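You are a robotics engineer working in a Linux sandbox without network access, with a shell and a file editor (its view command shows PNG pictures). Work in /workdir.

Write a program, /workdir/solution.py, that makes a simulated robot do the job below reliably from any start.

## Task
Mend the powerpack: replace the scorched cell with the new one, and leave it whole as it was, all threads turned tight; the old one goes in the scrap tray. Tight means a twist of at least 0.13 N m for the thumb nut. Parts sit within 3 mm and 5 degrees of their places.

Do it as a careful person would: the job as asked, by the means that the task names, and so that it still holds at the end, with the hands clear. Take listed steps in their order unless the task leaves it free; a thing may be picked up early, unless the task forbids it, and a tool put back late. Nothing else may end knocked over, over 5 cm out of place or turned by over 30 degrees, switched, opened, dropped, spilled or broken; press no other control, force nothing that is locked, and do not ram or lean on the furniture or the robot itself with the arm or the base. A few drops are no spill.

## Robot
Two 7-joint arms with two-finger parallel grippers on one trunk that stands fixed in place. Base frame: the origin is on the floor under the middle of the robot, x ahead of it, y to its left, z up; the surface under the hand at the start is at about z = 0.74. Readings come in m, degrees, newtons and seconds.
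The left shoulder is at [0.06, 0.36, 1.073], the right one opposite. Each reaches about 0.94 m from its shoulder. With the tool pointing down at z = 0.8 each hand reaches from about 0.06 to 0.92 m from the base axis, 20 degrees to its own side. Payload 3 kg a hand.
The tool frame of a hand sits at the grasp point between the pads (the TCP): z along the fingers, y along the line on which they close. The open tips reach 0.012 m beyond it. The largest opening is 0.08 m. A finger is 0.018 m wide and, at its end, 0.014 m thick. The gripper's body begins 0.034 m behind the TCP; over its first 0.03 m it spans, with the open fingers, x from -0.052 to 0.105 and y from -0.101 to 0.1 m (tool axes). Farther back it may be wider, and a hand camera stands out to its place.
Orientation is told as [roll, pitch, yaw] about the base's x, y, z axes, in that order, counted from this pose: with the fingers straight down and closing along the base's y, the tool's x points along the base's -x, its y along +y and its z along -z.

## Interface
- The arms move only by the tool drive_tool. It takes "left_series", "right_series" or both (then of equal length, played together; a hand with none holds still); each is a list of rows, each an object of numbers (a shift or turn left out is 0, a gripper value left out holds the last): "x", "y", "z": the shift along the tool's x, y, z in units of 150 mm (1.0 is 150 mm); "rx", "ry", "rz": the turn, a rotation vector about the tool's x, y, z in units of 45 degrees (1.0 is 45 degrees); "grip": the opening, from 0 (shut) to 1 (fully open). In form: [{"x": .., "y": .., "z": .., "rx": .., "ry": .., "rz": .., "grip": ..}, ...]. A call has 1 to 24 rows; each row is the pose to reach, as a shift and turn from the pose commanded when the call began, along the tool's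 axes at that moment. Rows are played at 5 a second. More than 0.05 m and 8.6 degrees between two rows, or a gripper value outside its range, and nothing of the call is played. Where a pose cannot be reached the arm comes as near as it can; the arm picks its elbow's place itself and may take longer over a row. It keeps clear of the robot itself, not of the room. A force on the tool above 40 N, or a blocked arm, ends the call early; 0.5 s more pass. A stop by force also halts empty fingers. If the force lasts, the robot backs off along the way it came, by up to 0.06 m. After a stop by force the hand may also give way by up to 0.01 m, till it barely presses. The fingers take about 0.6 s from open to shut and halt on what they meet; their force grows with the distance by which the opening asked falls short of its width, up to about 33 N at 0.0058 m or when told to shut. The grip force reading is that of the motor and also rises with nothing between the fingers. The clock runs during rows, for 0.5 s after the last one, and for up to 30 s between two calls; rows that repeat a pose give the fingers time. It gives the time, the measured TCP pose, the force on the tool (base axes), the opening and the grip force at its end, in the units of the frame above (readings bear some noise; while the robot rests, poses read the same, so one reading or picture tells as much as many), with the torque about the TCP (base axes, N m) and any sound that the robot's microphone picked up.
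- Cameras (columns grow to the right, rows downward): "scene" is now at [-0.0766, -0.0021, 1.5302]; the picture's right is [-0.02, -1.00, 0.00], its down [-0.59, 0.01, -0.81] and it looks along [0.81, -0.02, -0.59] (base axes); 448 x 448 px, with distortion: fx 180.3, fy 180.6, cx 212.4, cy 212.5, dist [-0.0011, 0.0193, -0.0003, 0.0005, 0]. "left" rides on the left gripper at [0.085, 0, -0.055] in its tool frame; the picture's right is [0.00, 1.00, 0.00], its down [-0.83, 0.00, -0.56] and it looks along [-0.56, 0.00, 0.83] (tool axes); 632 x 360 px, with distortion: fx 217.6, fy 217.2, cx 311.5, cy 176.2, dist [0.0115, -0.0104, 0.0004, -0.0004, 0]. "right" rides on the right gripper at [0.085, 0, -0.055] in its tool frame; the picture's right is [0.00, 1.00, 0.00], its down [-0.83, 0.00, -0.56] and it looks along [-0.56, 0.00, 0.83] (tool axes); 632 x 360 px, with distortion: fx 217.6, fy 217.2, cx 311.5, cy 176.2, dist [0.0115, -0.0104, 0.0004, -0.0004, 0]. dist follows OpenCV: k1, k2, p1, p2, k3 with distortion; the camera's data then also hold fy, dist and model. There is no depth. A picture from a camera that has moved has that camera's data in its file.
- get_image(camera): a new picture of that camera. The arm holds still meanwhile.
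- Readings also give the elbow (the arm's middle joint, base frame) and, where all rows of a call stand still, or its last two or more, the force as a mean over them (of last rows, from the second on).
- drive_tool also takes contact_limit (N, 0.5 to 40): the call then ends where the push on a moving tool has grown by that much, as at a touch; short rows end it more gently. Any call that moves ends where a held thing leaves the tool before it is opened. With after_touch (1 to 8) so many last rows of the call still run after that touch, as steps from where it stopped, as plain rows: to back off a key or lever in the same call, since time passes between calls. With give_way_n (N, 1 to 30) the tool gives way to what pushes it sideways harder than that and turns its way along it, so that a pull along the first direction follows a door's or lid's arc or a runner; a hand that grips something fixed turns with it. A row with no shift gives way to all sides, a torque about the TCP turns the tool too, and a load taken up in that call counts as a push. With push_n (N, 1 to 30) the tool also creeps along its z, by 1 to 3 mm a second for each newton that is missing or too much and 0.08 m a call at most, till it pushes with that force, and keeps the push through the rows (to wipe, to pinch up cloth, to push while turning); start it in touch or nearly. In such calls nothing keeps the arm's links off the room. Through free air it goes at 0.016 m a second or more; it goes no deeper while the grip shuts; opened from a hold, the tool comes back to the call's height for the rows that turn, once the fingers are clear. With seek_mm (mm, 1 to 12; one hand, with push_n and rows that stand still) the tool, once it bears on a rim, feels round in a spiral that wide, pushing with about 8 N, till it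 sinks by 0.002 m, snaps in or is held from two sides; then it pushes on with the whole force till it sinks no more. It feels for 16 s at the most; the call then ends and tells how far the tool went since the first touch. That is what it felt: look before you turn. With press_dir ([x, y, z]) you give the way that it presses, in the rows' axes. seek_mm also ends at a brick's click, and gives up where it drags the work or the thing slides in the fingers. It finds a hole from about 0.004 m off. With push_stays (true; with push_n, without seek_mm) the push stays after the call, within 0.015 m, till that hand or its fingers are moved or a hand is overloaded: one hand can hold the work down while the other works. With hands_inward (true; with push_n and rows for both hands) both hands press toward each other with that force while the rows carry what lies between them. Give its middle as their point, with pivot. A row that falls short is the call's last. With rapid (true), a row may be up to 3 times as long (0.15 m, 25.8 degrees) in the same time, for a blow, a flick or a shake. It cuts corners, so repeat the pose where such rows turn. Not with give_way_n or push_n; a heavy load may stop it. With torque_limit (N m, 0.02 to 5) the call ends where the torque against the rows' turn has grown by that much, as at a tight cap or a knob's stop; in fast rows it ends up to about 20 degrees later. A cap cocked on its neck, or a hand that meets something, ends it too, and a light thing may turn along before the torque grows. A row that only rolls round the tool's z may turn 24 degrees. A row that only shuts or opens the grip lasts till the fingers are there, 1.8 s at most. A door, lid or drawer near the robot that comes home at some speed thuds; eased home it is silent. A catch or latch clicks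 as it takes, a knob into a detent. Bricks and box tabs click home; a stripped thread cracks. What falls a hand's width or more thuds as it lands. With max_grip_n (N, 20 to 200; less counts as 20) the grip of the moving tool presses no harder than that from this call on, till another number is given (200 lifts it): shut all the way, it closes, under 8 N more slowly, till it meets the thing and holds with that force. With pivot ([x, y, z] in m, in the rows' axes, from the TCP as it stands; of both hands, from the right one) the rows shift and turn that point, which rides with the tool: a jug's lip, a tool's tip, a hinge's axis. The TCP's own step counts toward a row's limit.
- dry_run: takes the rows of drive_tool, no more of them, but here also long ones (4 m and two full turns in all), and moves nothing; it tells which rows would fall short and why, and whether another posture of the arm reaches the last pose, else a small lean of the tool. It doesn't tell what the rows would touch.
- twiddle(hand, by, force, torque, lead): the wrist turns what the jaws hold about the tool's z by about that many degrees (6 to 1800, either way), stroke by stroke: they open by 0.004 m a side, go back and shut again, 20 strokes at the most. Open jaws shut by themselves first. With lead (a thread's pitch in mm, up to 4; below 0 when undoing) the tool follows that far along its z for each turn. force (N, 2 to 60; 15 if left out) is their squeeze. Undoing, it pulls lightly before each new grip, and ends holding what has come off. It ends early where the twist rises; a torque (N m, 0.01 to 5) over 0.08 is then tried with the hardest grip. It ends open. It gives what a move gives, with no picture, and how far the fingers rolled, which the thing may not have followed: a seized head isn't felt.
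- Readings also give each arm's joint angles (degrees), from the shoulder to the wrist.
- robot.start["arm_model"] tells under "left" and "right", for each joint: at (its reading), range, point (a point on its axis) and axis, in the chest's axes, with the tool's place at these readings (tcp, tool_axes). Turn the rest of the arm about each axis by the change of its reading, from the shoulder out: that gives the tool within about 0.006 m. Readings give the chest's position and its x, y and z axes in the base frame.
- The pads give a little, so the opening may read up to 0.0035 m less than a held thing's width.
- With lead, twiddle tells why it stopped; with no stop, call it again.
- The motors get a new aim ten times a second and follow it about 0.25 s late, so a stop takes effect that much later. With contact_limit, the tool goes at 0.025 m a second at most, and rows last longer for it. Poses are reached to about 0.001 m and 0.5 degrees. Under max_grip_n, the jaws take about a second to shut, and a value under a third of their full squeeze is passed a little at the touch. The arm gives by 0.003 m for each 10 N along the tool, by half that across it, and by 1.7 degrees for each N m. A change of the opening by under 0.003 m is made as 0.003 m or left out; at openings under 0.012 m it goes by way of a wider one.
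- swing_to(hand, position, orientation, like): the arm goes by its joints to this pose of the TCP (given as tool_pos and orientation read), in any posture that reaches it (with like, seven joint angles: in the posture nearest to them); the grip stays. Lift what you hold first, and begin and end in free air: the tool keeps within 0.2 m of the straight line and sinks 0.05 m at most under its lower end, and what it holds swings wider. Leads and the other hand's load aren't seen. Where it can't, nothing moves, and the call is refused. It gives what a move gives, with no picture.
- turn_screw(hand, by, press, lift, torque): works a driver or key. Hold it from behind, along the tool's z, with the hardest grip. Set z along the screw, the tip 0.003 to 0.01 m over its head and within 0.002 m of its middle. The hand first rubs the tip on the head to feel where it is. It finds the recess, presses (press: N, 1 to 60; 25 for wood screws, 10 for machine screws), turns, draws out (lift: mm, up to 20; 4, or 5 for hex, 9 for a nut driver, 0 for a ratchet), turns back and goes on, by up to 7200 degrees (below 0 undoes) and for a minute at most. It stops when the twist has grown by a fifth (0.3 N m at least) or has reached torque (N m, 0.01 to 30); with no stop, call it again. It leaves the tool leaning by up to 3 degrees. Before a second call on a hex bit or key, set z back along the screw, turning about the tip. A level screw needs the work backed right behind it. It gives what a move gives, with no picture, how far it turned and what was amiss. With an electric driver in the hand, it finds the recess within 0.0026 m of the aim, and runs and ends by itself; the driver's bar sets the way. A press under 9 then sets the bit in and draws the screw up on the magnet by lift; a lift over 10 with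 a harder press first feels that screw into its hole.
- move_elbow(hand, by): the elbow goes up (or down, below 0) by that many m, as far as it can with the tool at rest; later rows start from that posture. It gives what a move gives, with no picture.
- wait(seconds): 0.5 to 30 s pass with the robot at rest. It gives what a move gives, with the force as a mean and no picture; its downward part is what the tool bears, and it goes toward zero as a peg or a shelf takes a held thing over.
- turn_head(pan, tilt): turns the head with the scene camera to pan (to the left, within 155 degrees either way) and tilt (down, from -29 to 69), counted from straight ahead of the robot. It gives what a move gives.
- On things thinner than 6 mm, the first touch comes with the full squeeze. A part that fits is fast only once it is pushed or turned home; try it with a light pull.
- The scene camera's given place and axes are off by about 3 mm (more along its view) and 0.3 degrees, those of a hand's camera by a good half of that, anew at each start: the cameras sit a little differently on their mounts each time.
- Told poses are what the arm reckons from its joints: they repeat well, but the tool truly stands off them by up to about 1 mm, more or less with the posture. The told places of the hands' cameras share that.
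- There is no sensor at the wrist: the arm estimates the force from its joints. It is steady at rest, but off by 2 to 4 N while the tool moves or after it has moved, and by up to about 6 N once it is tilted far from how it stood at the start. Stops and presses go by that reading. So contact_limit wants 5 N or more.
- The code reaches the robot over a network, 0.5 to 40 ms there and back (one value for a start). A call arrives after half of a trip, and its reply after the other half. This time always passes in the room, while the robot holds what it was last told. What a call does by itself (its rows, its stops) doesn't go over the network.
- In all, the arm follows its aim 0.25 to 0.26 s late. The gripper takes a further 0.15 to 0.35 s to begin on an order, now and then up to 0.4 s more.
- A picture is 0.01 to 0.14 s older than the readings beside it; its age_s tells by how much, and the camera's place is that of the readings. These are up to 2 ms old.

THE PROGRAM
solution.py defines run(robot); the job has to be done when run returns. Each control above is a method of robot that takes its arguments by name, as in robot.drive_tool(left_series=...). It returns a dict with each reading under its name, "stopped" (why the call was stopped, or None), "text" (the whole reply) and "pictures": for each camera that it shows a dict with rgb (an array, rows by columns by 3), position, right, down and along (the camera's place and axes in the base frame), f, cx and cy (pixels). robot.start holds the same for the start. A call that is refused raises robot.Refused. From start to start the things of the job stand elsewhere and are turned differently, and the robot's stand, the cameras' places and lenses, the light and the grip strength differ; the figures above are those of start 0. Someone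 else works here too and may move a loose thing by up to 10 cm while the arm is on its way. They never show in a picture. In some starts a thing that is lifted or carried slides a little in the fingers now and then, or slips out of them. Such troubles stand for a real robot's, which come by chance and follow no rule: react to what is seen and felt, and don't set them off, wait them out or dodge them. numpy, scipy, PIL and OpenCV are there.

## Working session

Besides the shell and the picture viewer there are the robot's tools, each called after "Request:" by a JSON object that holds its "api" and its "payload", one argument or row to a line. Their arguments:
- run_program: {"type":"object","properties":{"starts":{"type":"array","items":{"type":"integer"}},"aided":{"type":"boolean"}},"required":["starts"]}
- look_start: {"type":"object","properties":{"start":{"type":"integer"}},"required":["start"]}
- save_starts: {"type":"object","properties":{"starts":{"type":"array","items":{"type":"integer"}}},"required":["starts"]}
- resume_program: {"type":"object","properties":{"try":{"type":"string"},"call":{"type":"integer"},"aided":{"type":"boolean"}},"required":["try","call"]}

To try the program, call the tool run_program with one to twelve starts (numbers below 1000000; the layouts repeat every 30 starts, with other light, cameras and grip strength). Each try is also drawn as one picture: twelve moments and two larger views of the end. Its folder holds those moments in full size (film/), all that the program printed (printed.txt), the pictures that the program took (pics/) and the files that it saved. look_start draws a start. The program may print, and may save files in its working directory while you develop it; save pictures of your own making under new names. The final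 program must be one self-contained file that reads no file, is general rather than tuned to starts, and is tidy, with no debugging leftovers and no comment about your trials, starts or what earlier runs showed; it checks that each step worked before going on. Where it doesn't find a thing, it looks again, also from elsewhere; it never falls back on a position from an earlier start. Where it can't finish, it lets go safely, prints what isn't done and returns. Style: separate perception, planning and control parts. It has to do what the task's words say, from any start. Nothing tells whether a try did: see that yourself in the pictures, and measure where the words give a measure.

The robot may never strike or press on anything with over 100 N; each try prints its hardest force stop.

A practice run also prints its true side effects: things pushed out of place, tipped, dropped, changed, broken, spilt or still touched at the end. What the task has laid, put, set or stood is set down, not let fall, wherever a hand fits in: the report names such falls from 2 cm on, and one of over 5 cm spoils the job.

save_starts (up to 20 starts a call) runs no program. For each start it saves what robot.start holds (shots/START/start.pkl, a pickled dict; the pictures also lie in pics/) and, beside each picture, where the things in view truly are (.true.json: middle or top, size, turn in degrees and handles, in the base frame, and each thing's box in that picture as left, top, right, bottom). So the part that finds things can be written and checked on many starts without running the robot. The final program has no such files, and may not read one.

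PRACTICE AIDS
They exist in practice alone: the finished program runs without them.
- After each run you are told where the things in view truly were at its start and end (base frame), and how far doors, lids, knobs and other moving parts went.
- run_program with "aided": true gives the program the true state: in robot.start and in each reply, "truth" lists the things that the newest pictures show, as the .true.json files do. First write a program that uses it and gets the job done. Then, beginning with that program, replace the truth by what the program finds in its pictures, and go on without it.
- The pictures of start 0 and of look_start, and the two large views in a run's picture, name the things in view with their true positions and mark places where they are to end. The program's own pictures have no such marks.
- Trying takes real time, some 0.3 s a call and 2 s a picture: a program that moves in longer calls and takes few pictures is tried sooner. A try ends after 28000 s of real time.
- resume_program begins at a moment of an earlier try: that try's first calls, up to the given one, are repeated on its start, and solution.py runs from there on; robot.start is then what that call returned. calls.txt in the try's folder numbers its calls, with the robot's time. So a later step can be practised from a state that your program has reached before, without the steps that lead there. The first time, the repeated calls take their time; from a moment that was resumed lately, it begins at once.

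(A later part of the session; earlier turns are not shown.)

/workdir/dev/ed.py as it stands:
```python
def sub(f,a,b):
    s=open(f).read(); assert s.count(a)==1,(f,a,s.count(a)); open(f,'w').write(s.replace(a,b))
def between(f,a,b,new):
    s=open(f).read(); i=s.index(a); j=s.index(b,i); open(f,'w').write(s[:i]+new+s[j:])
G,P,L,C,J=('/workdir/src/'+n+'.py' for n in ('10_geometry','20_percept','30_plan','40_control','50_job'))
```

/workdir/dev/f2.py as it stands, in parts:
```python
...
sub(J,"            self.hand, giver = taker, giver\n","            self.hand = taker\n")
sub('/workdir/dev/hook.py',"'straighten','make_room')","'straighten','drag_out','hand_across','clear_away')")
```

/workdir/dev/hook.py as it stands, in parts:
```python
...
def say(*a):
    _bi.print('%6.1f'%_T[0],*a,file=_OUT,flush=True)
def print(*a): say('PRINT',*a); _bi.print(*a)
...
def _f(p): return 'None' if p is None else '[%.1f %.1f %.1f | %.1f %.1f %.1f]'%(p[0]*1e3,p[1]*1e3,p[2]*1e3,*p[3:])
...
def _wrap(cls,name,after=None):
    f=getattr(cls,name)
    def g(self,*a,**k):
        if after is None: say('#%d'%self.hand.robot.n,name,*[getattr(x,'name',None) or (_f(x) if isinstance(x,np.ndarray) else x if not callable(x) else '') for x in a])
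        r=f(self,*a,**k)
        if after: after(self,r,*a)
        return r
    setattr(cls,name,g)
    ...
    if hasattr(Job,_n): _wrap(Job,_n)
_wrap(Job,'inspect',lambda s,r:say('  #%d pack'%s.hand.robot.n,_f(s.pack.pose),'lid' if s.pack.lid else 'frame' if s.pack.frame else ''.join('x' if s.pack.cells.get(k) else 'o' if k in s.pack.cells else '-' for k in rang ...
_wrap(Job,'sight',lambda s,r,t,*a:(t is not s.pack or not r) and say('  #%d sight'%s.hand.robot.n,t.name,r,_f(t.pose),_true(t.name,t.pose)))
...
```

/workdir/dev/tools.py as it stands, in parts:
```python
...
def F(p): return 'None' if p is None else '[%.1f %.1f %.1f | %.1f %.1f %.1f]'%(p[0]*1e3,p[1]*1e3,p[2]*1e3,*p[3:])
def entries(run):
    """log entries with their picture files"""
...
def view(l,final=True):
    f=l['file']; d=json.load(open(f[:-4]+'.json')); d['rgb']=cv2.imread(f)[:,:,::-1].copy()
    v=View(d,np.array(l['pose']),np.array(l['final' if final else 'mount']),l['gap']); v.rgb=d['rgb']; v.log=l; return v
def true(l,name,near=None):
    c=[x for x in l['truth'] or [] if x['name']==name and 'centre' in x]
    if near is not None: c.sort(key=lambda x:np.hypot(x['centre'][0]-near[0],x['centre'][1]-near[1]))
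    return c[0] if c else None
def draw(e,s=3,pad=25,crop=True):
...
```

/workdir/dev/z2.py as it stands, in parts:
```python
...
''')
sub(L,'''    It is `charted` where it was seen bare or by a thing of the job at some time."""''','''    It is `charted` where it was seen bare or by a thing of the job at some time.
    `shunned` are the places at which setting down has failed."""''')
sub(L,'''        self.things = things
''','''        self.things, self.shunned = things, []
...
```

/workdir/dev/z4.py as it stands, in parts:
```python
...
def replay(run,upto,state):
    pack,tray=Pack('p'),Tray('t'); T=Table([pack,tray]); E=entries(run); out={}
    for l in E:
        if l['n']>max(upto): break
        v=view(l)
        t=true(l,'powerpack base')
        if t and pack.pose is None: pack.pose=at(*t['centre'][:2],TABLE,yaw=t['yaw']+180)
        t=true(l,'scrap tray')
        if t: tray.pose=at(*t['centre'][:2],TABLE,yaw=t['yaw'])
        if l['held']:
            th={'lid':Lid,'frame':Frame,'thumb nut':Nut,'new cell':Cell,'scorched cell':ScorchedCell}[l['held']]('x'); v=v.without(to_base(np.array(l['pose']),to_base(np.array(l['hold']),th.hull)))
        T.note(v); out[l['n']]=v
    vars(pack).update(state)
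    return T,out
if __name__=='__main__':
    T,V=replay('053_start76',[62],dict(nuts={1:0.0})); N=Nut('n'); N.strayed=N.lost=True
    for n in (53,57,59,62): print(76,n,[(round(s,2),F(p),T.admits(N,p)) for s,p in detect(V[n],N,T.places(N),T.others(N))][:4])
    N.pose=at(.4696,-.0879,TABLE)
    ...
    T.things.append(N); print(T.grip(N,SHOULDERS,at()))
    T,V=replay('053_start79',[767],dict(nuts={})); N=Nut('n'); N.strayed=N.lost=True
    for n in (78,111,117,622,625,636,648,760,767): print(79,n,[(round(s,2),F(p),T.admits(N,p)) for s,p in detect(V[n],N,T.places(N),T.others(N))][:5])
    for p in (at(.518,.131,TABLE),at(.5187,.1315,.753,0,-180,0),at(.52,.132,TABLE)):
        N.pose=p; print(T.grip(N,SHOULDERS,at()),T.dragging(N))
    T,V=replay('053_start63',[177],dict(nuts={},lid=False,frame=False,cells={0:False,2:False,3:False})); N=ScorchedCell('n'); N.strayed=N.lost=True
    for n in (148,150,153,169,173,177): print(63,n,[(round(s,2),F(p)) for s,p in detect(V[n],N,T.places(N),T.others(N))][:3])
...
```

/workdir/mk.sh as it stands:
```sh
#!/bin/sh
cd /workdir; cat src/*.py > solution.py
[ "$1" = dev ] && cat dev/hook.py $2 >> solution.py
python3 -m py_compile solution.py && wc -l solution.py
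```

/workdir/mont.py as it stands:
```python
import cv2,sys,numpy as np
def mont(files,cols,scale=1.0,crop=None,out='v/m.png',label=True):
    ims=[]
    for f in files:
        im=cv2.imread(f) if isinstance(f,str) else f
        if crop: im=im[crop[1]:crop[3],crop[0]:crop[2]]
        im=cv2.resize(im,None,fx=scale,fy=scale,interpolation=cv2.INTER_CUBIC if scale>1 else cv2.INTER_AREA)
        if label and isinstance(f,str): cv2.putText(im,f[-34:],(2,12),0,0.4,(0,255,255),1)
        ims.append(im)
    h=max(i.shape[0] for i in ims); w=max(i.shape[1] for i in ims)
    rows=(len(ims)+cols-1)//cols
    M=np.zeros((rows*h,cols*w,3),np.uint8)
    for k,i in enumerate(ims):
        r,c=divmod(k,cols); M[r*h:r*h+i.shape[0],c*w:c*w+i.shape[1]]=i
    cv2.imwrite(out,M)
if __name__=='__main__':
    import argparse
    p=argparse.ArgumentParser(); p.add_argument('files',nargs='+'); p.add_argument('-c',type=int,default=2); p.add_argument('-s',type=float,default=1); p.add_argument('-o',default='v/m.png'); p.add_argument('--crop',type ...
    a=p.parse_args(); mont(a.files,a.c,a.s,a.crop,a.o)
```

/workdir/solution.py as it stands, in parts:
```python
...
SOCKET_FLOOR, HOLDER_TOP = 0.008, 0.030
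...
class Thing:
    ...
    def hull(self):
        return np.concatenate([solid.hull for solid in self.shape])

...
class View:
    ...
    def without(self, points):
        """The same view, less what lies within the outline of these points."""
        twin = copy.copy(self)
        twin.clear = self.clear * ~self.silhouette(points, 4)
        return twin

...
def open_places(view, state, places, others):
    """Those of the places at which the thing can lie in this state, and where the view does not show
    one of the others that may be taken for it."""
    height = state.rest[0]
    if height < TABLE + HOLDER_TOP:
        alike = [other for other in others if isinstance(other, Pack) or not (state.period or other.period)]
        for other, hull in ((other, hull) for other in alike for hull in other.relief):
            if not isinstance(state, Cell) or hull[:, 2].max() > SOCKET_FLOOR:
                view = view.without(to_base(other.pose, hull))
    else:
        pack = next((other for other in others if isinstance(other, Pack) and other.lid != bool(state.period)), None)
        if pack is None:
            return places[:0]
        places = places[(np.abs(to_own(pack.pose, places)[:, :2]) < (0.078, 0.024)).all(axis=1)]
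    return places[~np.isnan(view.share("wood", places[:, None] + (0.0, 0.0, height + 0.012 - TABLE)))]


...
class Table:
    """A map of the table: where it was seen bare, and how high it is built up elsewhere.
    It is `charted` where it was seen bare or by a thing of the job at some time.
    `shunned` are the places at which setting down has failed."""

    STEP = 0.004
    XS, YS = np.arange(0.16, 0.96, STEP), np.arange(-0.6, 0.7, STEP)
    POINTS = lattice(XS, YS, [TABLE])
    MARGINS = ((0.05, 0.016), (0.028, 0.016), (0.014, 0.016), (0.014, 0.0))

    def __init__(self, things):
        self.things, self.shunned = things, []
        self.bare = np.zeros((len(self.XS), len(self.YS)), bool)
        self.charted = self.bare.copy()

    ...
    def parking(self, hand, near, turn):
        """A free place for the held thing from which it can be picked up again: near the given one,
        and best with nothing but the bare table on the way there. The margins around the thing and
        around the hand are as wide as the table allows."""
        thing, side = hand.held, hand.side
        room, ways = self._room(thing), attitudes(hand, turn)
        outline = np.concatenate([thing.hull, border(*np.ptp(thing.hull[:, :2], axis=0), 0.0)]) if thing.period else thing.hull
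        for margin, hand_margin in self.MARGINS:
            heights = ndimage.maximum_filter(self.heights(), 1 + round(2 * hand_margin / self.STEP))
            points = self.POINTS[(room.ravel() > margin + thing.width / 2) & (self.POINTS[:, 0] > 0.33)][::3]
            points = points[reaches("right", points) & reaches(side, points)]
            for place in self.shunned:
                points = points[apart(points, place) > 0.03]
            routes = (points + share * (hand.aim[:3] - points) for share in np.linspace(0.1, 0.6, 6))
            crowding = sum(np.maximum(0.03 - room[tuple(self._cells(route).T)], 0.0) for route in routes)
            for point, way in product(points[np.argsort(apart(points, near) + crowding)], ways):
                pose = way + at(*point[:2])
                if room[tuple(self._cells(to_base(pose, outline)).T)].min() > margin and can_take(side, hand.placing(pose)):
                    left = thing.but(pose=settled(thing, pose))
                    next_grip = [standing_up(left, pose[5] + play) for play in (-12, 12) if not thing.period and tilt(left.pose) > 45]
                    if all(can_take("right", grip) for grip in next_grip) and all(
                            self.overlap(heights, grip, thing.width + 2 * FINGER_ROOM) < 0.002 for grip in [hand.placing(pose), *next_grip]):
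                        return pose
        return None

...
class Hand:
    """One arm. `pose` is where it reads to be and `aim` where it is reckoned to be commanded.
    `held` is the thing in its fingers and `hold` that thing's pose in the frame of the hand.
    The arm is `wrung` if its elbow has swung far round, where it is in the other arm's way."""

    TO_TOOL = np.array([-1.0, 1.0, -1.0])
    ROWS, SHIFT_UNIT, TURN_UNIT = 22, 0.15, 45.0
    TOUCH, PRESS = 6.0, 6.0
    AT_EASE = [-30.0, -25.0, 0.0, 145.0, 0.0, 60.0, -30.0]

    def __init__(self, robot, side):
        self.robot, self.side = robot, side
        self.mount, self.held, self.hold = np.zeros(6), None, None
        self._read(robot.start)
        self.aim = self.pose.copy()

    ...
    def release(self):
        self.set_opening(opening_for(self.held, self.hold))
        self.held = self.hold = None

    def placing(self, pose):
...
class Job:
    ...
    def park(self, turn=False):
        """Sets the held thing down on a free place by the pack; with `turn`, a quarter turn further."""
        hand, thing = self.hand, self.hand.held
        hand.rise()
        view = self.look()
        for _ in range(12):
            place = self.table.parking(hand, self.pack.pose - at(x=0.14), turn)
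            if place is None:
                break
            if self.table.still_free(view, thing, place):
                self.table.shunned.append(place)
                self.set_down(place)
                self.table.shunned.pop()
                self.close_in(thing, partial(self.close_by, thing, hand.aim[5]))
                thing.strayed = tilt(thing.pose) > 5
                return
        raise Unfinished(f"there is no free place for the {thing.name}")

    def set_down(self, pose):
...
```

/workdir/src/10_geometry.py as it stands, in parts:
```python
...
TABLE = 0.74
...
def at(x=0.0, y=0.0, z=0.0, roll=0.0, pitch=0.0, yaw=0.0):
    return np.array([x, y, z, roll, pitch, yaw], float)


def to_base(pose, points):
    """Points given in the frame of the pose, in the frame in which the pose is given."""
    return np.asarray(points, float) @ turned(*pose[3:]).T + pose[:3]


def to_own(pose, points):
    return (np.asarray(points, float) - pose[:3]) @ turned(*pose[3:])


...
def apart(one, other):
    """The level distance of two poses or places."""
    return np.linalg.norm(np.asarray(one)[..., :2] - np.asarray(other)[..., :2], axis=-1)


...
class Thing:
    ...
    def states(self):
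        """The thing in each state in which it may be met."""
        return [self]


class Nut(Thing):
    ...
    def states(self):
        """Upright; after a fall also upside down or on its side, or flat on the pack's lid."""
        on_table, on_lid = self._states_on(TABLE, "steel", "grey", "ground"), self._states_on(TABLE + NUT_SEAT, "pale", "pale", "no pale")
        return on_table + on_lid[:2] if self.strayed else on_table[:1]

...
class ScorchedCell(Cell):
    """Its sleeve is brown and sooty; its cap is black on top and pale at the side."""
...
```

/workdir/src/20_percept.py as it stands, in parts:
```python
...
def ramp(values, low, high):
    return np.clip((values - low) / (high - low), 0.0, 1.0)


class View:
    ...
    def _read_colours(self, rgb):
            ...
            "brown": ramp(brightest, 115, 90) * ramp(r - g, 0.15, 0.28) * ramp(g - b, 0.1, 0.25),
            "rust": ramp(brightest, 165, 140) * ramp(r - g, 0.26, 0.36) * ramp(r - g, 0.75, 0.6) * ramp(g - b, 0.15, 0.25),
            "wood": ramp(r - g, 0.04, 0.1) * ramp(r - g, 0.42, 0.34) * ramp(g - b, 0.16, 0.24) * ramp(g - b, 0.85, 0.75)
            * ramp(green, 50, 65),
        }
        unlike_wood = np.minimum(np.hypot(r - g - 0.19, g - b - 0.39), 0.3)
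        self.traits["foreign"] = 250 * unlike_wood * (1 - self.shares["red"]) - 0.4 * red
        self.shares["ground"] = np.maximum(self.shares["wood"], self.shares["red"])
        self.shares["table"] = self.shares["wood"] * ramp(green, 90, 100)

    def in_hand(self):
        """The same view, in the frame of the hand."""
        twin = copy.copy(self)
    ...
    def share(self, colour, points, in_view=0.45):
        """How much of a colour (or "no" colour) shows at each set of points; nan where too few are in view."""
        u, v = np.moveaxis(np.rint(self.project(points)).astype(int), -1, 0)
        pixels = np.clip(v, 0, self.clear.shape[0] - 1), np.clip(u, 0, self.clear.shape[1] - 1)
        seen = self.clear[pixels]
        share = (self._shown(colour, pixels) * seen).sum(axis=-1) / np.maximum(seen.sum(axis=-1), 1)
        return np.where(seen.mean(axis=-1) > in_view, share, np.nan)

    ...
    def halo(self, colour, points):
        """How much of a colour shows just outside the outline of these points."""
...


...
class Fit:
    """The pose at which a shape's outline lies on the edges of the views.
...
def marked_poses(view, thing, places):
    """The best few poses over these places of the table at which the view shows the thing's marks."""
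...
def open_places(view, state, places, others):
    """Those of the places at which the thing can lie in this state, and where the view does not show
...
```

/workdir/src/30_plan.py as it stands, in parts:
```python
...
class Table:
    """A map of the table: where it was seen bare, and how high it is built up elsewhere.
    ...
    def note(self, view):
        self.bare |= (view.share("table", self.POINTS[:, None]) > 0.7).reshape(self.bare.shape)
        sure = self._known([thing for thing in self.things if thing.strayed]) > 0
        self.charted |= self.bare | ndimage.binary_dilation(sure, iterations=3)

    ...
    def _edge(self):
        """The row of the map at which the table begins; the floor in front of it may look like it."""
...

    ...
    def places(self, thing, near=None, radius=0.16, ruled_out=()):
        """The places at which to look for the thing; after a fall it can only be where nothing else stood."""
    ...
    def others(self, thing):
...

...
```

View /workdir/v/a.png

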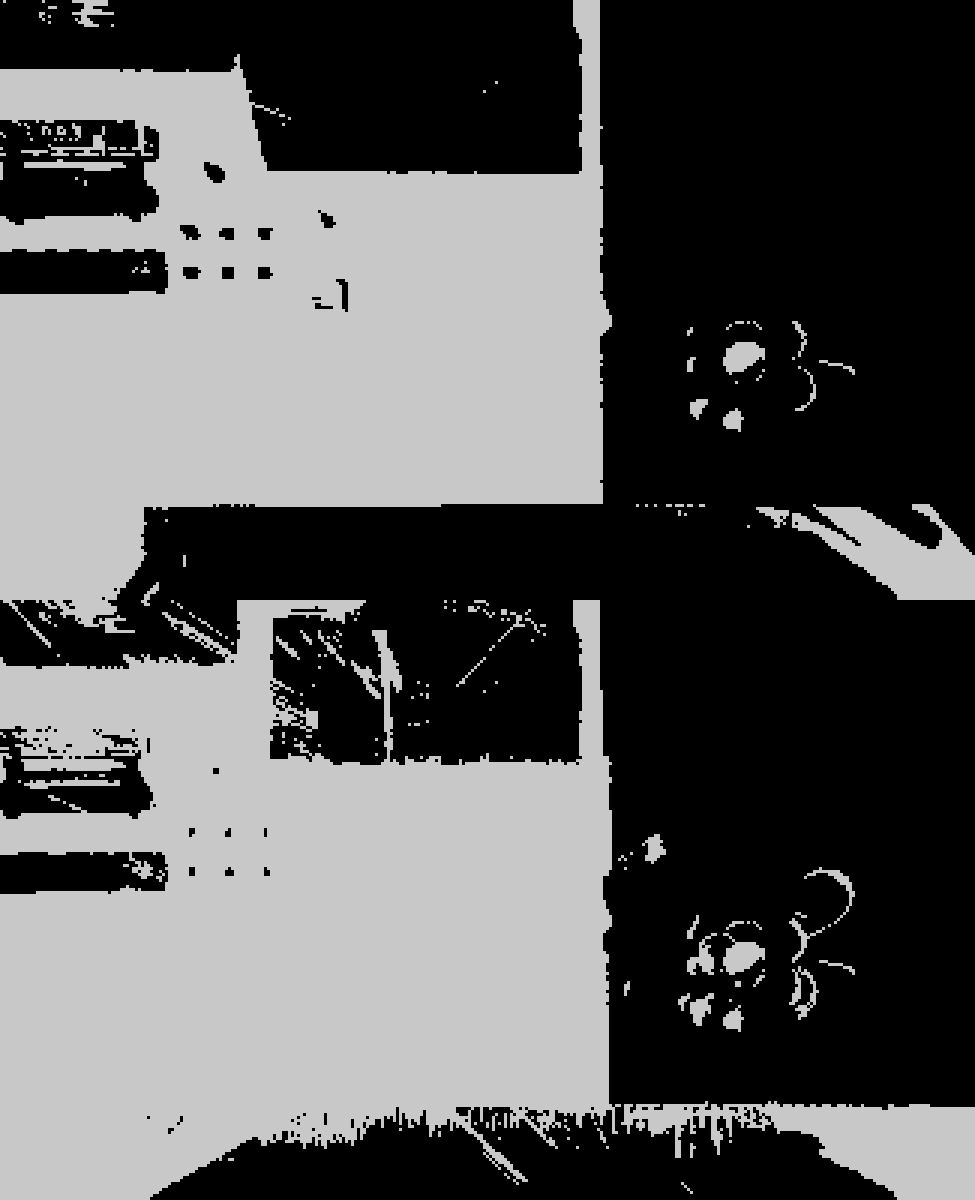

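```bash
cd /workdir/dev; cat > z6.py <<'E'
from tools import *
from multiprocessing import Pool
def masks(v):
    smooth=cv2.GaussianBlur(v.rgb.astype(np.float32),(0,0),0.7)
    r,g,b=np.log(smooth+8).transpose(2,0,1)
    wood=(r-g>0.05)&(r-g<0.4)&(g-b>0.2)&(g-b<0.8)&(g>np.log(70))&(v.clear>0)
    if wood.mean()>0.03: smooth*=np.array([190.,156,103],np.float32)/np.median(smooth[wood],axis=0)
    r,g,b=np.log(smooth+8).transpose(2,0,1)
    t=v.shares['table']
    strict=t*ramp(g-b,0.26,0.32)*ramp(g-b,0.62,0.54)*ramp(r-g,0.1,0.14)*ramp(r-g,0.32,0.27)
    return [t,strict,cv2.erode(strict,np.ones((3,3)))]
def job(run):
    E=entries(run); B=np.zeros((3,2,len(Table.POINTS)),bool); stand=None
    for k,l in enumerate(E):
        v=view(l); t=true(l,'cell stand')
        if t and stand is None: stand=t
        for i,m in enumerate(masks(v)):
            v.shares['x']=m; s=v.share('x',Table.POINTS[:,None])>0.7
            B[i,1]|=s
            if k<9: B[i,0]|=s
    inside=(np.abs(to_own(at(*stand['centre'][:2],TABLE,yaw=stand['yaw']),Table.POINTS)[:,:2])<0.018).all(1)
    print(run,len(E),'stand bare share',B[:,:,inside].mean(2).round(2).tolist(),'bare cells',B.sum(2).tolist(),flush=True)
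    return np.hstack([np.uint8(B[i,j].reshape(len(Table.XS),-1)[170:20:-1,290:70:-1]*200+30) for j in (0,1) for i in (0,1,2)])
runs=['053_start79','053_start64','053_start63','052_start60','052_start66','052_start73','053_start85','052_start77']
ims=Pool(2).map(job,runs)
cv2.imwrite('/workdir/v/a.png',np.vstack(ims))
E
time python3 z6.py
```

```text
053_start64 51 stand bare share [[0.33, 0.42], [0.0, 0.0], [0.0, 0.0]] bare cells [[30488, 32393], [28293, 28465], [27178, 27416]]
053_start63 67 stand bare share [[0.31, 0.75], [0.0, 0.04], [0.0, 0.0]] bare cells [[25656, 30752], [23952, 25751], [22946, 24220]]
052_start60 59 stand bare share [[0.23, 0.84], [0.0, 0.02], [0.0, 0.0]] bare cells [[33481, 36882], [30995, 32665], [29985, 31026]]
053_start79 229 stand bare share [[0.64, 1.0], [0.0, 1.0], [0.0, 1.0]] bare cells [[24870, 31773], [21602, 25774], [20693, 23488]]
052_start66 62 stand bare share [[0.25, 0.74], [0.0, 0.1], [0.0, 0.01]] bare cells [[25305, 27110], [24325, 25512], [23384, 24463]]
052_start73 51 stand bare share [[0.36, 0.77], [0.0, 0.07], [0.0, 0.0]] bare cells [[27562, 29750], [25807, 26858], [24795, 25580]]
053_start85 77 stand bare share [[0.44, 0.81], [0.0, 0.0], [0.0, 0.0]] bare cells [[29044, 33388], [24551, 26134], [23548, 24439]]
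052_start77 63 stand bare share [[0.37, 0.8], [0.0, 0.06], [0.0, 0.0]] bare cells [[30168, 31344], [27655, 28234], [26680, 27105]]
real	0m37.504s
user	1m12.356s
sys	0m0.665s
```

View /workdir/v/a.png

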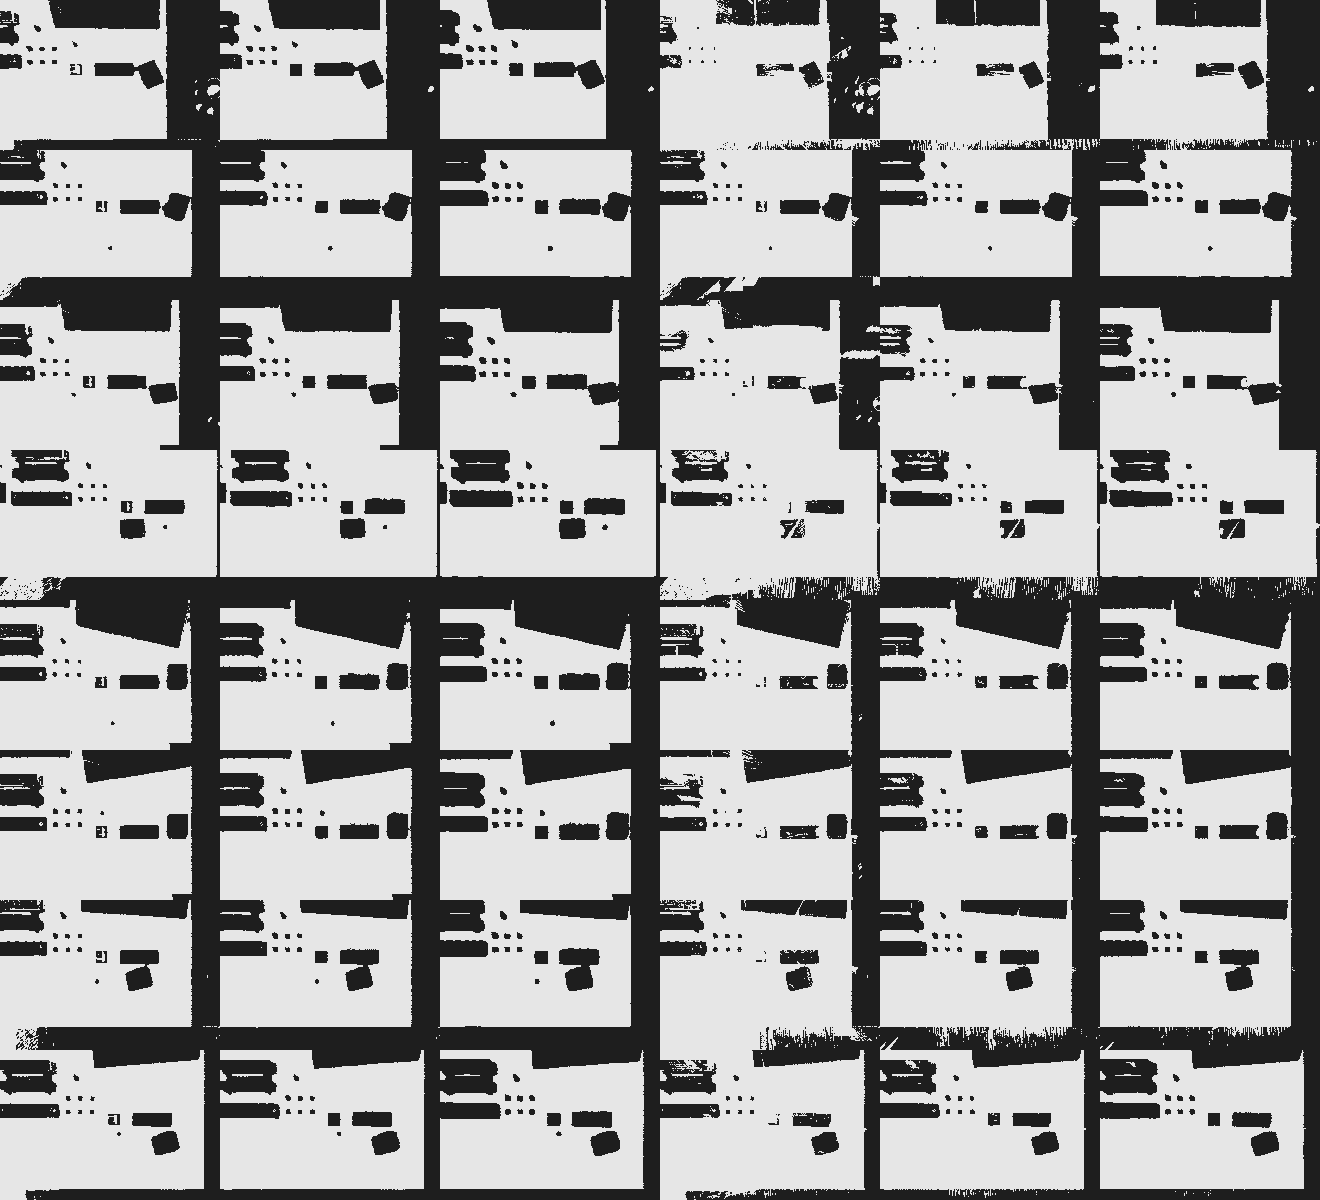

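```bash
cd /workdir/dev; cat > z7.py <<'E'
from ed import *
sub(P,'''        self.shares["table"] = self.shares["wood"] * ramp(green, 90, 100)
''','''        self.shares["table"] = self.shares["wood"] * ramp(green, 90, 100)
        true_wood = ramp(np.abs(g - b - 0.435), 0.18, 0.11) * ramp(np.abs(r - g - 0.21), 0.11, 0.065)
        self.shares["bare"] = ndimage.minimum_filter(self.shares["table"] * true_wood, 3)
''')
sub(L,'view.share("table", self.POINTS[:, None])','view.share("bare", self.POINTS[:, None])')
E
python3 z7.py; cat > z6.py <<'E'
from tools import *
from multiprocessing import Pool
def job(run):
    try: E=entries(run)
    except Exception: return
    if len(E)<9 or 'survey' not in E[0]['by']: return
    B=np.zeros((2,len(Table.POINTS)),bool); T=Table([]); stand=None
    for l in E[:9]:
        v=view(l); T.note(v); B[0]|=v.share('table',Table.POINTS[:,None])>0.7; stand=stand or true(l,'cell stand')
    P=Table.POINTS; reg=(P[:,0]>0.33)&(P[:,0]<0.66)&(P[:,1]>-0.15)&(P[:,1]<0.25)
    core=ndimage.binary_erosion(B[0].reshape(T.bare.shape),iterations=3).ravel()&reg
    ins=0
    if stand: 
        inside=(np.abs(to_own(at(*stand['centre'][:2],TABLE,yaw=stand['yaw']),P)[:,:2])<0.018).all(1); ins=T.bare.ravel()[inside].mean(); core&=apart(P,stand['centre'])>0.04
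    e0=T._edge(); b=T.bare; T.bare=B[0].reshape(b.shape); e1=T._edge()
    return os.path.basename(run),int((core&~b.ravel()).sum()),round(ins,2),e0-e1
R=[r for r in Pool(2).map(job,sorted(glob.glob('/workdir/runs/0[345]*'))) if r]
print(len(R)); print(sorted(R,key=lambda r:-r[1])[:8]); print(sorted(R,key=lambda r:-r[2])[:5]); print(sorted(R,key=lambda r:-abs(r[3]))[:8])
E
time python3 z6.py
```

```text
108
[('036_start12', 18, np.float64(0.0), np.int64(0)), ('043_start12', 17, np.float64(0.0), np.int64(0)), ('050_start12', 17, np.float64(0.0), np.int64(0)), ('035_start12', 14, np.float64(0.0), np.int64(0)), ('052_start65', 4, np.float64(0.0), np.int64(0)), ('033_start11', 2, np.float64(0.0), np.int64(0)), ('034_start11', 2, np.float64(0.0), np.int64(0)), ('037_start5', 2, np.float64(0.0), np.int64(0))]
[('030_start0', 0, np.float64(0.0), np.int64(0)), ('030_start11', 1, np.float64(0.0), np.int64(0)), ('030_start6', 0, np.float64(0.0), np.int64(1)), ('031_start0', 0, np.float64(0.0), np.int64(0)), ('031_start11', 1, np.float64(0.0), np.int64(0))]
[('035_start16', 0, np.float64(0.0), np.int64(2)), ('037_start26', 0, np.float64(0.0), np.int64(2)), ('047_start40', 0, np.float64(0.0), np.int64(2)), ('048_start48', 0, np.float64(0.0), np.int64(2)), ('030_start6', 0, np.float64(0.0), np.int64(1)), ('031_start6', 0, np.float64(0.0), np.int64(1)), ('032_start6', 0, np.float64(0.0), np.int64(1)), ('033_start6', 0, np.float64(0.0), np.int64(1))]
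real	0m52.388s
user	1m35.222s
sys	0m2.299s
```

```bash
cd /workdir/dev; sed -i 's/(78,111,117,622,625,636,648,760,767)/(111,117,625,636,760,767)/; s/round(s,2)/round(float(s),2)/g; s/T.admits(N,p)/bool(T.admits(N,p))/g' z4.py; time python3 z4.py | cut -c1-420
```

```text
real	6m57.323s
user	0m26.740s
sys	2m50.760s
```

```bash
cd /workdir/dev; sed -i "s/T.note(v); out\[l\['n'\]\]=v/T.note(v)\n        if l['n'] in upto: out[l['n']]=v/; s/'053_start76',\[62\]/'053_start76',[53,57,59,62]/; s/'053_start79',\[767\]/'053_start79',[111,117,625,636,760,767]/; s/'053_start63',\[177\]/'053_start63',[148,150,153,169,173,177]/" z4.py; time timeout 200 python3 -u z4.py | cut -c1-420
```

```text
76 53 [(0.94, '[511.7 16.5 830.0 | 0.0 0.0 0.0]', False), (0.9, '[469.6 -87.9 740.0 | 0.0 0.0 0.0]', True), (0.81, '[430.7 79.9 753.0 | 0.0 -180.0 0.0]', True), (0.78, '[512.7 19.7 843.0 | 0.0 -180.0 0.0]', False)]
76 57 []
76 59 []
76 62 [(0.85, '[512.0 16.5 830.0 | 0.0 0.0 0.0]', False), (0.79, '[512.1 18.4 843.0 | 0.0 -180.0 0.0]', False), (0.56, '[533.1 227.7 750.2 | 0.0 -90.0 175.5]', False), (0.51, '[413.0 59.9 753.0 | 0.0 -180.0 0.0]', True)]
[469.6 -87.9 866.5 | 0.0 0.0 90.0]
[469.6 -87.9 866.5 | 0.0 0.0 90.0]
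('right', array([  0.47,  -0.09,   0.76,   0.  ,  20.  , 180.  ]))
79 111 [(0.43, '[807.0 447.2 750.2 | 0.0 -90.0 316.4]', True), (0.42, '[804.0 444.4 750.2 | 0.0 -90.0 316.6]', True)]
79 117 [(0.82, '[517.9 125.8 740.0 | 0.0 0.0 0.0]', True), (0.6, '[516.9 121.1 753.0 | 0.0 -180.0 0.0]', True), (0.5, '[316.3 136.9 750.2 | 0.0 -90.0 318.5]', True), (0.49, '[319.2 139.8 750.2 | 0.0 -90.0 320.6]', True)]
79 625 [(0.91, '[519.5 132.2 753.0 | 0.0 -180.0 0.0]', True), (0.91, '[519.8 131.5 740.0 | 0.0 0.0 0.0]', True), (0.57, '[556.7 181.0 843.0 | 0.0 -180.0 0.0]', True), (0.55, '[596.4 376.8 750.2 | 0.0 -90.0 9.9]', True), (0.53, '[596.5 374.5 750.2 | 0.0 -90.0 368.8]', True)]
79 636 [(0.44, '[811.7 446.7 750.2 | 0.0 -90.0 315.5]', True), (0.44, '[808.8 443.9 750.2 | 0.0 -90.0 315.3]', True), (0.41, '[756.5 396.8 750.2 | 0.0 -90.0 312.9]', True)]
79 760 [(0.59, '[518.9 121.8 753.0 | 0.0 -180.0 0.0]', True), (0.5, '[312.6 126.6 750.2 | 0.0 -90.0 319.5]', True), (0.49, '[309.8 123.4 750.2 | 0.0 -90.0 319.1]', True), (0.47, '[319.9 135.1 750.2 | 0.0 -90.0 319.0]', True)]
79 767 []
('right', array([  0.52,   0.13,   0.76,   0.  ,  20.  , 180.  ])) (None, None, None)
('right', array([  0.52,   0.13,   0.76,   0.  ,  30.  , 180.  ])) (None, None, None)
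('right', array([  0.52,   0.13,   0.76,   0.  ,  20.  , 180.  ])) (None, None, None)
63 148 []
63 150 []
63 153 []
63 169 [(0.41, '[548.4 -37.6 748.8 | 0.0 -90.0 339.9]'), (0.41, '[548.4 -37.8 748.8 | 0.0 -90.0 339.2]')]
63 173 []
63 177 []
('left', array([  0.52,  -0.03,   0.76,   0.  ,  30.  , 609.2 ])) (None, None, None)
('right', array([ 0.57,  0.13,  0.75,  0.  , 20.  , 78.9 ])) ('right', array([  0.56,   0.1 ,   0.77,   0.  ,  30.  , 135.  ]), array([-0.08, -0.04,  0.  ,  0.  ,  0.  ,  0.  ]))
real	0m30.481s
user	0m30.018s
sys	0m0.338s
```

```bash
cd /workdir/dev; cat > z8.py <<'E'
from z4 import *
T,V=replay('053_start63',[148,150,153,169,173,177],dict(nuts={},lid=False,frame=False,cells={0:False,2:False,3:False})); N=ScorchedCell('n'); N.strayed=N.lost=True
st=N.states()[1]; ims=[]
for n,v in V.items():
    for g in (at(.5484,-.0378,.7488,0,-90,339.2),at(.548,-.034,.751,0,-90,355)):
        fit=Fit([v],st.shape,g,st.play,reaches=(6,4,3,2))
        print(n,F(fit.pose),'sup %.2f halo %.2f'%(fit.support,v.halo('ground',to_base(fit.pose,st.hull))),[(c,l,round(float(v.share(c,to_base(fit.pose,p))),2)) for c,l,p in st.marks])
    ims.append(cv2.resize(draw(fit.edges[0],4,20),(400,300)))
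    print('  guesses',[F(p) for p in marked_poses(v,st,open_places(v,st,T.places(N,at(.516,-.032),0.03),T.others(N))[:,:2])][:4])
mont(ims,3,1,out='/workdir/v/a.png')
E
python3 z8.py | cut -c1-330
```

```text
148 [550.3 -33.8 748.8 | 0.0 -90.0 351.9] sup 0.48 halo 0.67 [('no ground', 0.2, 0.66), ('rust', 0.04, 0.06), ('steel', 0.2, 0.48), ('ground', 0.3, 0.41), ('no table', 0.4, 1.0), ('no table', 0.4, 1.0), ('no table', 0.4, 0.83), ('no table', 0.4, 0.81), ('no table', 0.4, 0.78)]
148 [549.8 -34.7 751.0 | 0.0 -90.0 352.0] sup 0.47 halo 0.67 [('no ground', 0.2, 0.66), ('rust', 0.04, 0.06), ('steel', 0.2, 0.48), ('ground', 0.3, 0.41), ('no table', 0.4, 1.0), ('no table', 0.4, 1.0), ('no table', 0.4, 0.83), ('no table', 0.4, 0.81), ('no table', 0.4, 0.72)]
  guesses ['[528.7 -41.4 748.8 | 0.0 -90.0 285.0]', '[521.7 -41.8 748.8 | 0.0 -90.0 262.5]', '[488.0 -50.0 748.8 | 0.0 -90.0 270.0]', '[482.2 -42.3 748.8 | 0.0 -90.0 187.5]']
150 [550.0 -36.2 748.8 | 0.0 -90.0 346.3] sup 0.35 halo 0.60 [('no ground', 0.2, 0.47), ('rust', 0.04, 0.29), ('steel', 0.2, 0.33), ('ground', 0.3, 0.66), ('no table', 0.4, 1.0), ('no table', 0.4, 1.0), ('no table', 0.4, 1.0), ('no table', 0.4, 1.0), ('no table', 0.4, 1.0)]
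150 [548.7 -35.6 751.0 | 0.0 -90.0 356.7] sup 0.50 halo 0.70 [('no ground', 0.2, 0.48), ('rust', 0.04, 0.27), ('steel', 0.2, 0.0), ('ground', 0.3, 0.77), ('no table', 0.4, 1.0), ('no table', 0.4, 0.97), ('no table', 0.4, 1.0), ('no table', 0.4, 1.0), ('no table', 0.4, 1.0)]
  guesses ['[482.0 -32.0 748.8 | 0.0 -90.0 180.0]', '[552.6 -38.9 748.8 | 0.0 -90.0 337.5]', '[477.7 -43.0 748.8 | 0.0 -90.0 217.5]', '[490.3 -41.8 748.8 | 0.0 -90.0 277.5]']
153 [549.0 -37.0 748.8 | 0.0 -90.0 347.9] sup 0.46 halo 0.66 [('no ground', 0.2, 0.91), ('rust', 0.04, 0.0), ('steel', 0.2, 0.0), ('ground', 0.3, 0.38), ('no table', 0.4, 1.0), ('no table', 0.4, 1.0), ('no table', 0.4, 0.84), ('no table', 0.4, 0.78), ('no table', 0.4, 0.62)]
153 [549.1 -37.2 751.0 | 0.0 -90.0 348.0] sup 0.47 halo 0.67 [('no ground', 0.2, 0.91), ('rust', 0.04, 0.0), ('steel', 0.2, 0.0), ('ground', 0.3, 0.38), ('no table', 0.4, 1.0), ('no table', 0.4, 1.0), ('no table', 0.4, 0.76), ('no table', 0.4, 0.82), ('no table', 0.4, 0.66)]
  guesses ['[485.1 -44.6 748.8 | 0.0 -90.0 247.5]', '[503.0 -51.6 748.8 | 0.0 -90.0 240.0]', '[551.6 -41.0 748.8 | 0.0 -90.0 330.0]', '[538.9 -44.6 748.8 | 0.0 -90.0 292.5]']
169 [548.4 -37.6 748.8 | 0.0 -90.0 339.6] sup 0.59 halo 0.66 [('no ground', 0.2, 0.99), ('rust', 0.04, 0.08), ('steel', 0.2, 1.0), ('ground', 0.3, 0.56), ('no table', 0.4, 0.99), ('no table', 0.4, 1.0), ('no table', 0.4, 1.0), ('no table', 0.4, 1.0), ('no table', 0.4, 1.0)]
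169 [548.1 -33.8 751.0 | 0.0 -90.0 350.8] sup 0.52 halo 0.63 [('no ground', 0.2, 0.97), ('rust', 0.04, 0.05), ('steel', 0.2, 0.65), ('ground', 0.3, 0.38), ('no table', 0.4, 1.0), ('no table', 0.4, 1.0), ('no table', 0.4, 1.0), ('no table', 0.4, 1.0), ('no table', 0.4, 1.0)]
  guesses ['[498.3 -69.8 748.8 | 0.0 -90.0 277.5]', '[546.3 -43.0 748.8 | 0.0 -90.0 322.5]', '[497.7 -57.8 748.8 | 0.0 -90.0 262.5]', '[549.4 -36.7 748.8 | 0.0 -90.0 345.0]']
173 [549.8 -35.7 748.8 | 0.0 -90.0 343.9] sup 0.33 halo 0.50 [('no ground', 0.2, 0.67), ('rust', 0.04, 0.25), ('steel', 0.2, 0.5), ('ground', 0.3, 0.66), ('no table', 0.4, 1.0), ('no table', 0.4, 1.0), ('no table', 0.4, 1.0), ('no table', 0.4, 1.0), ('no table', 0.4, 1.0)]
173 [548.8 -33.9 751.0 | 0.0 -90.0 354.7] sup 0.46 halo 0.66 [('no ground', 0.2, 0.65), ('rust', 0.04, 0.31), ('steel', 0.2, 0.36), ('ground', 0.3, 0.45), ('no table', 0.4, 1.0), ('no table', 0.4, 1.0), ('no table', 0.4, 1.0), ('no table', 0.4, 1.0), ('no table', 0.4, 1.0)]
  guesses ['[550.3 -43.0 748.8 | 0.0 -90.0 322.5]', '[523.0 -42.3 748.8 | 0.0 -90.0 307.5]', '[532.7 -45.4 748.8 | 0.0 -90.0 285.0]', '[499.3 -41.4 748.8 | 0.0 -90.0 255.0]']
177 [549.3 -35.4 748.8 | 0.0 -90.0 349.8] sup 0.37 halo 0.57 [('no ground', 0.2, 0.78), ('rust', 0.04, 0.23), ('steel', 0.2, 0.0), ('ground', 0.3, 0.5), ('no table', 0.4, 1.0), ('no table', 0.4, 1.0), ('no table', 0.4, 1.0), ('no table', 0.4, 1.0), ('no table', 0.4, 1.0)]
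177 [547.9 -34.6 751.0 | 0.0 -90.0 356.1] sup 0.38 halo 0.69 [('no ground', 0.2, 0.86), ('rust', 0.04, 0.31), ('steel', 0.2, 0.0), ('ground', 0.3, 0.6), ('no table', 0.4, 1.0), ('no table', 0.4, 1.0), ('no table', 0.4, 1.0), ('no table', 0.4, 1.0), ('no table', 0.4, 1.0)]
  guesses ['[486.0 -32.0 748.8 | 0.0 -90.0 180.0]', '[536.6 -38.9 748.8 | 0.0 -90.0 337.5]', '[472.4 -45.0 748.8 | 0.0 -90.0 210.0]', '[494.3 -41.8 748.8 | 0.0 -90.0 277.5]']
```

View /workdir/v/a.png

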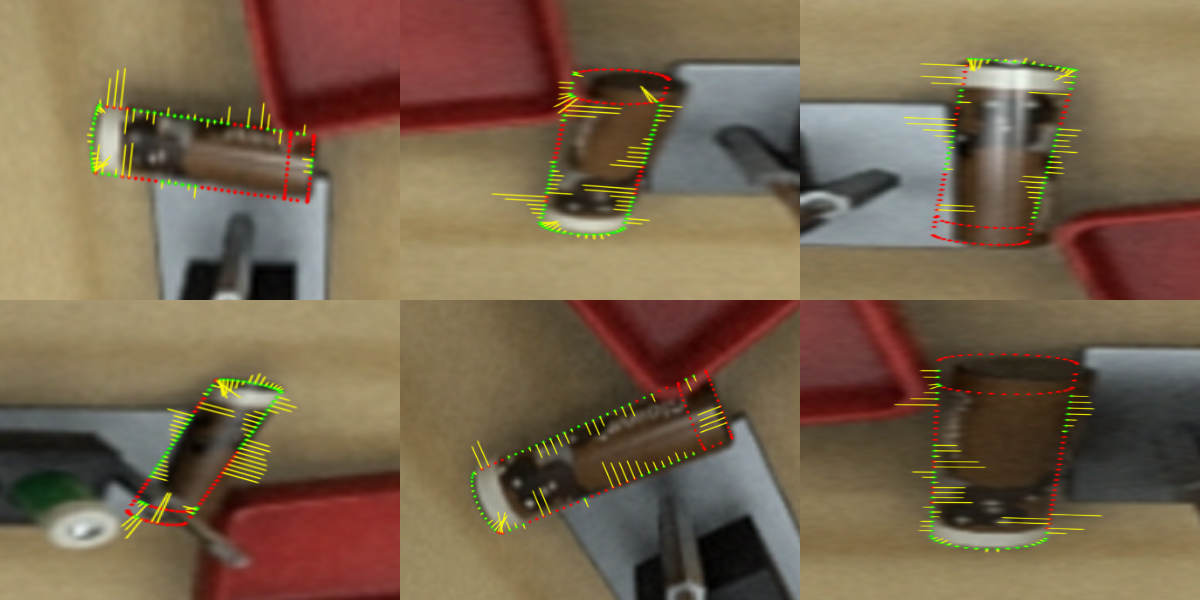

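```bash
cd /workdir/dev; sed -i 's/for g in (at(.5484.*/for g in (at(.484,-.030,.7488,0,-90,175),at(.484,-.030,.752,0,-90,175)):/; /guesses/d' z8.py; python3 z8.py | cut -c1-200
```

```text
148 [483.3 -23.0 748.8 | 0.0 -90.0 170.5] sup 0.54 halo 0.68 [('no ground', 0.2, 0.17), ('rust', 0.04, 0.24), ('steel', 0.2, 1.0), ('ground', 0.3, 0.24), ('no table', 0.4, 0.71), ('no table', 0.4, 0.7
148 [482.4 -24.8 752.0 | 0.0 -90.0 171.0] sup 0.54 halo 0.70 [('no ground', 0.2, 0.17), ('rust', 0.04, 0.25), ('steel', 0.2, 1.0), ('ground', 0.3, 0.29), ('no table', 0.4, 0.75), ('no table', 0.4, 0.7
150 [486.8 -30.8 748.8 | 0.0 -90.0 175.0] sup 0.48 halo 0.70 [('no ground', 0.2, 0.48), ('rust', 0.04, 0.82), ('steel', 0.2, 1.0), ('ground', 0.3, 0.5), ('no table', 0.4, 1.0), ('no table', 0.4, 1.0),
150 [487.3 -31.7 752.0 | 0.0 -90.0 175.2] sup 0.45 halo 0.69 [('no ground', 0.2, 0.51), ('rust', 0.04, 0.85), ('steel', 0.2, 0.33), ('ground', 0.3, 0.52), ('no table', 0.4, 1.0), ('no table', 0.4, 1.0
153 [482.3 -23.1 748.8 | 0.0 -90.0 168.7] sup 0.52 halo 0.66 [('no ground', 0.2, 0.39), ('rust', 0.04, 0.26), ('steel', 0.2, 1.0), ('ground', 0.3, 0.52), ('no table', 0.4, 0.7), ('no table', 0.4, 0.62
153 [482.7 -23.3 752.0 | 0.0 -90.0 168.3] sup 0.54 halo 0.67 [('no ground', 0.2, 0.4), ('rust', 0.04, 0.22), ('steel', 0.2, 1.0), ('ground', 0.3, 0.52), ('no table', 0.4, 0.7), ('no table', 0.4, 0.65)
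169 [483.2 -26.3 748.8 | 0.0 -90.0 173.9] sup 0.48 halo 0.66 [('no ground', 0.2, 0.66), ('rust', 0.04, 0.18), ('steel', 0.2, 1.0), ('ground', 0.3, 0.21), ('no table', 0.4, 1.0), ('no table', 0.4, 1.0)
169 [484.4 -25.4 752.0 | 0.0 -90.0 174.8] sup 0.48 halo 0.67 [('no ground', 0.2, 0.57), ('rust', 0.04, 0.15), ('steel', 0.2, 1.0), ('ground', 0.3, 0.21), ('no table', 0.4, 1.0), ('no table', 0.4, 1.0)
173 [482.8 -27.0 748.8 | 0.0 -90.0 175.1] sup 0.55 halo 0.65 [('no ground', 0.2, 0.36), ('rust', 0.04, 0.4), ('steel', 0.2, 1.0), ('ground', 0.3, 0.31), ('no table', 0.4, 1.0), ('no table', 0.4, 1.0),
173 [481.4 -28.4 752.0 | 0.0 -90.0 175.2] sup 0.46 halo 0.67 [('no ground', 0.2, 0.43), ('rust', 0.04, 0.38), ('steel', 0.2, 1.0), ('ground', 0.3, 0.42), ('no table', 0.4, 0.89), ('no table', 0.4, 1.0
177 [482.8 -29.2 748.8 | 0.0 -90.0 175.2] sup 0.35 halo 0.67 [('no ground', 0.2, 0.9), ('rust', 0.04, 0.74), ('steel', 0.2, 0.94), ('ground', 0.3, 0.36), ('no table', 0.4, 1.0), ('no table', 0.4, 1.0)
177 [488.3 -30.1 752.0 | 0.0 -90.0 175.7] sup 0.44 halo 0.62 [('no ground', 0.2, 0.84), ('rust', 0.04, 0.85), ('steel', 0.2, 0.0), ('ground', 0.3, 0.43), ('no table', 0.4, 1.0), ('no table', 0.4, 1.0)
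```

```bash
cd /workdir/dev; cat > z9.py <<'E'
from ed import *
sub(P,'''            if not isinstance(state, Cell) or hull[:, 2].max() > SOCKET_FLOOR:
                view = view.without(to_base(other.pose, hull))
''','''            view = view.without(to_base(other.pose, hull))
''')
sub(L,'''    It is `charted` where it was seen bare or by a thing of the job at some time.
    `shunned` are the places at which setting down has failed."""''','''    It is `charted` where it was seen bare or by a thing of the job at some time."""''')
sub(L,'self.things, self.shunned = things, []','self.things = things')
sub(L,'for place in self.shunned:','for place in hand.tried:')
sub(C,'''    `held` is the thing in its fingers and `hold` that thing's pose in the frame of the hand.
    The arm is `wrung` if its elbow has swung far round, where it is in the other arm's way."""
''','''    `held` is the thing in its fingers, `hold` that thing's pose in the frame of the hand, and `tried`
    the places at which it has not got rid of it. The arm is `wrung` if its elbow has swung far round,
    where it is in the other arm's way."""
''')
sub(C,'self.mount, self.held, self.hold = np.zeros(6), None, None','self.mount, self.held, self.hold, self.tried = np.zeros(6), None, None, []')
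sub(C,'''        self.held = self.hold = None
''','''        self.held, self.hold, self.tried = None, None, []
''')
sub(J,'''                self.table.shunned.append(place)
                self.set_down(place)
                self.table.shunned.pop()
''','''                hand.tried.append(place)
                self.set_down(place)
''')
sub('/workdir/dev/hook.py',"_wrap(Job,'inspect'","_wrap(Hand,'rest',lambda s,r:s.side=='right' and say('  #%d rest'%s.robot.n,s.robot.joints[s.side],_f(s.pose)))\n_wrap(Job,'inspect'")
E
python3 z9.py; cd ..; ./mk.sh dev dev/x_chaos.py; python3 -m pyflakes solution.py 2>/dev/null | head
```

```text
1943 solution.py
```

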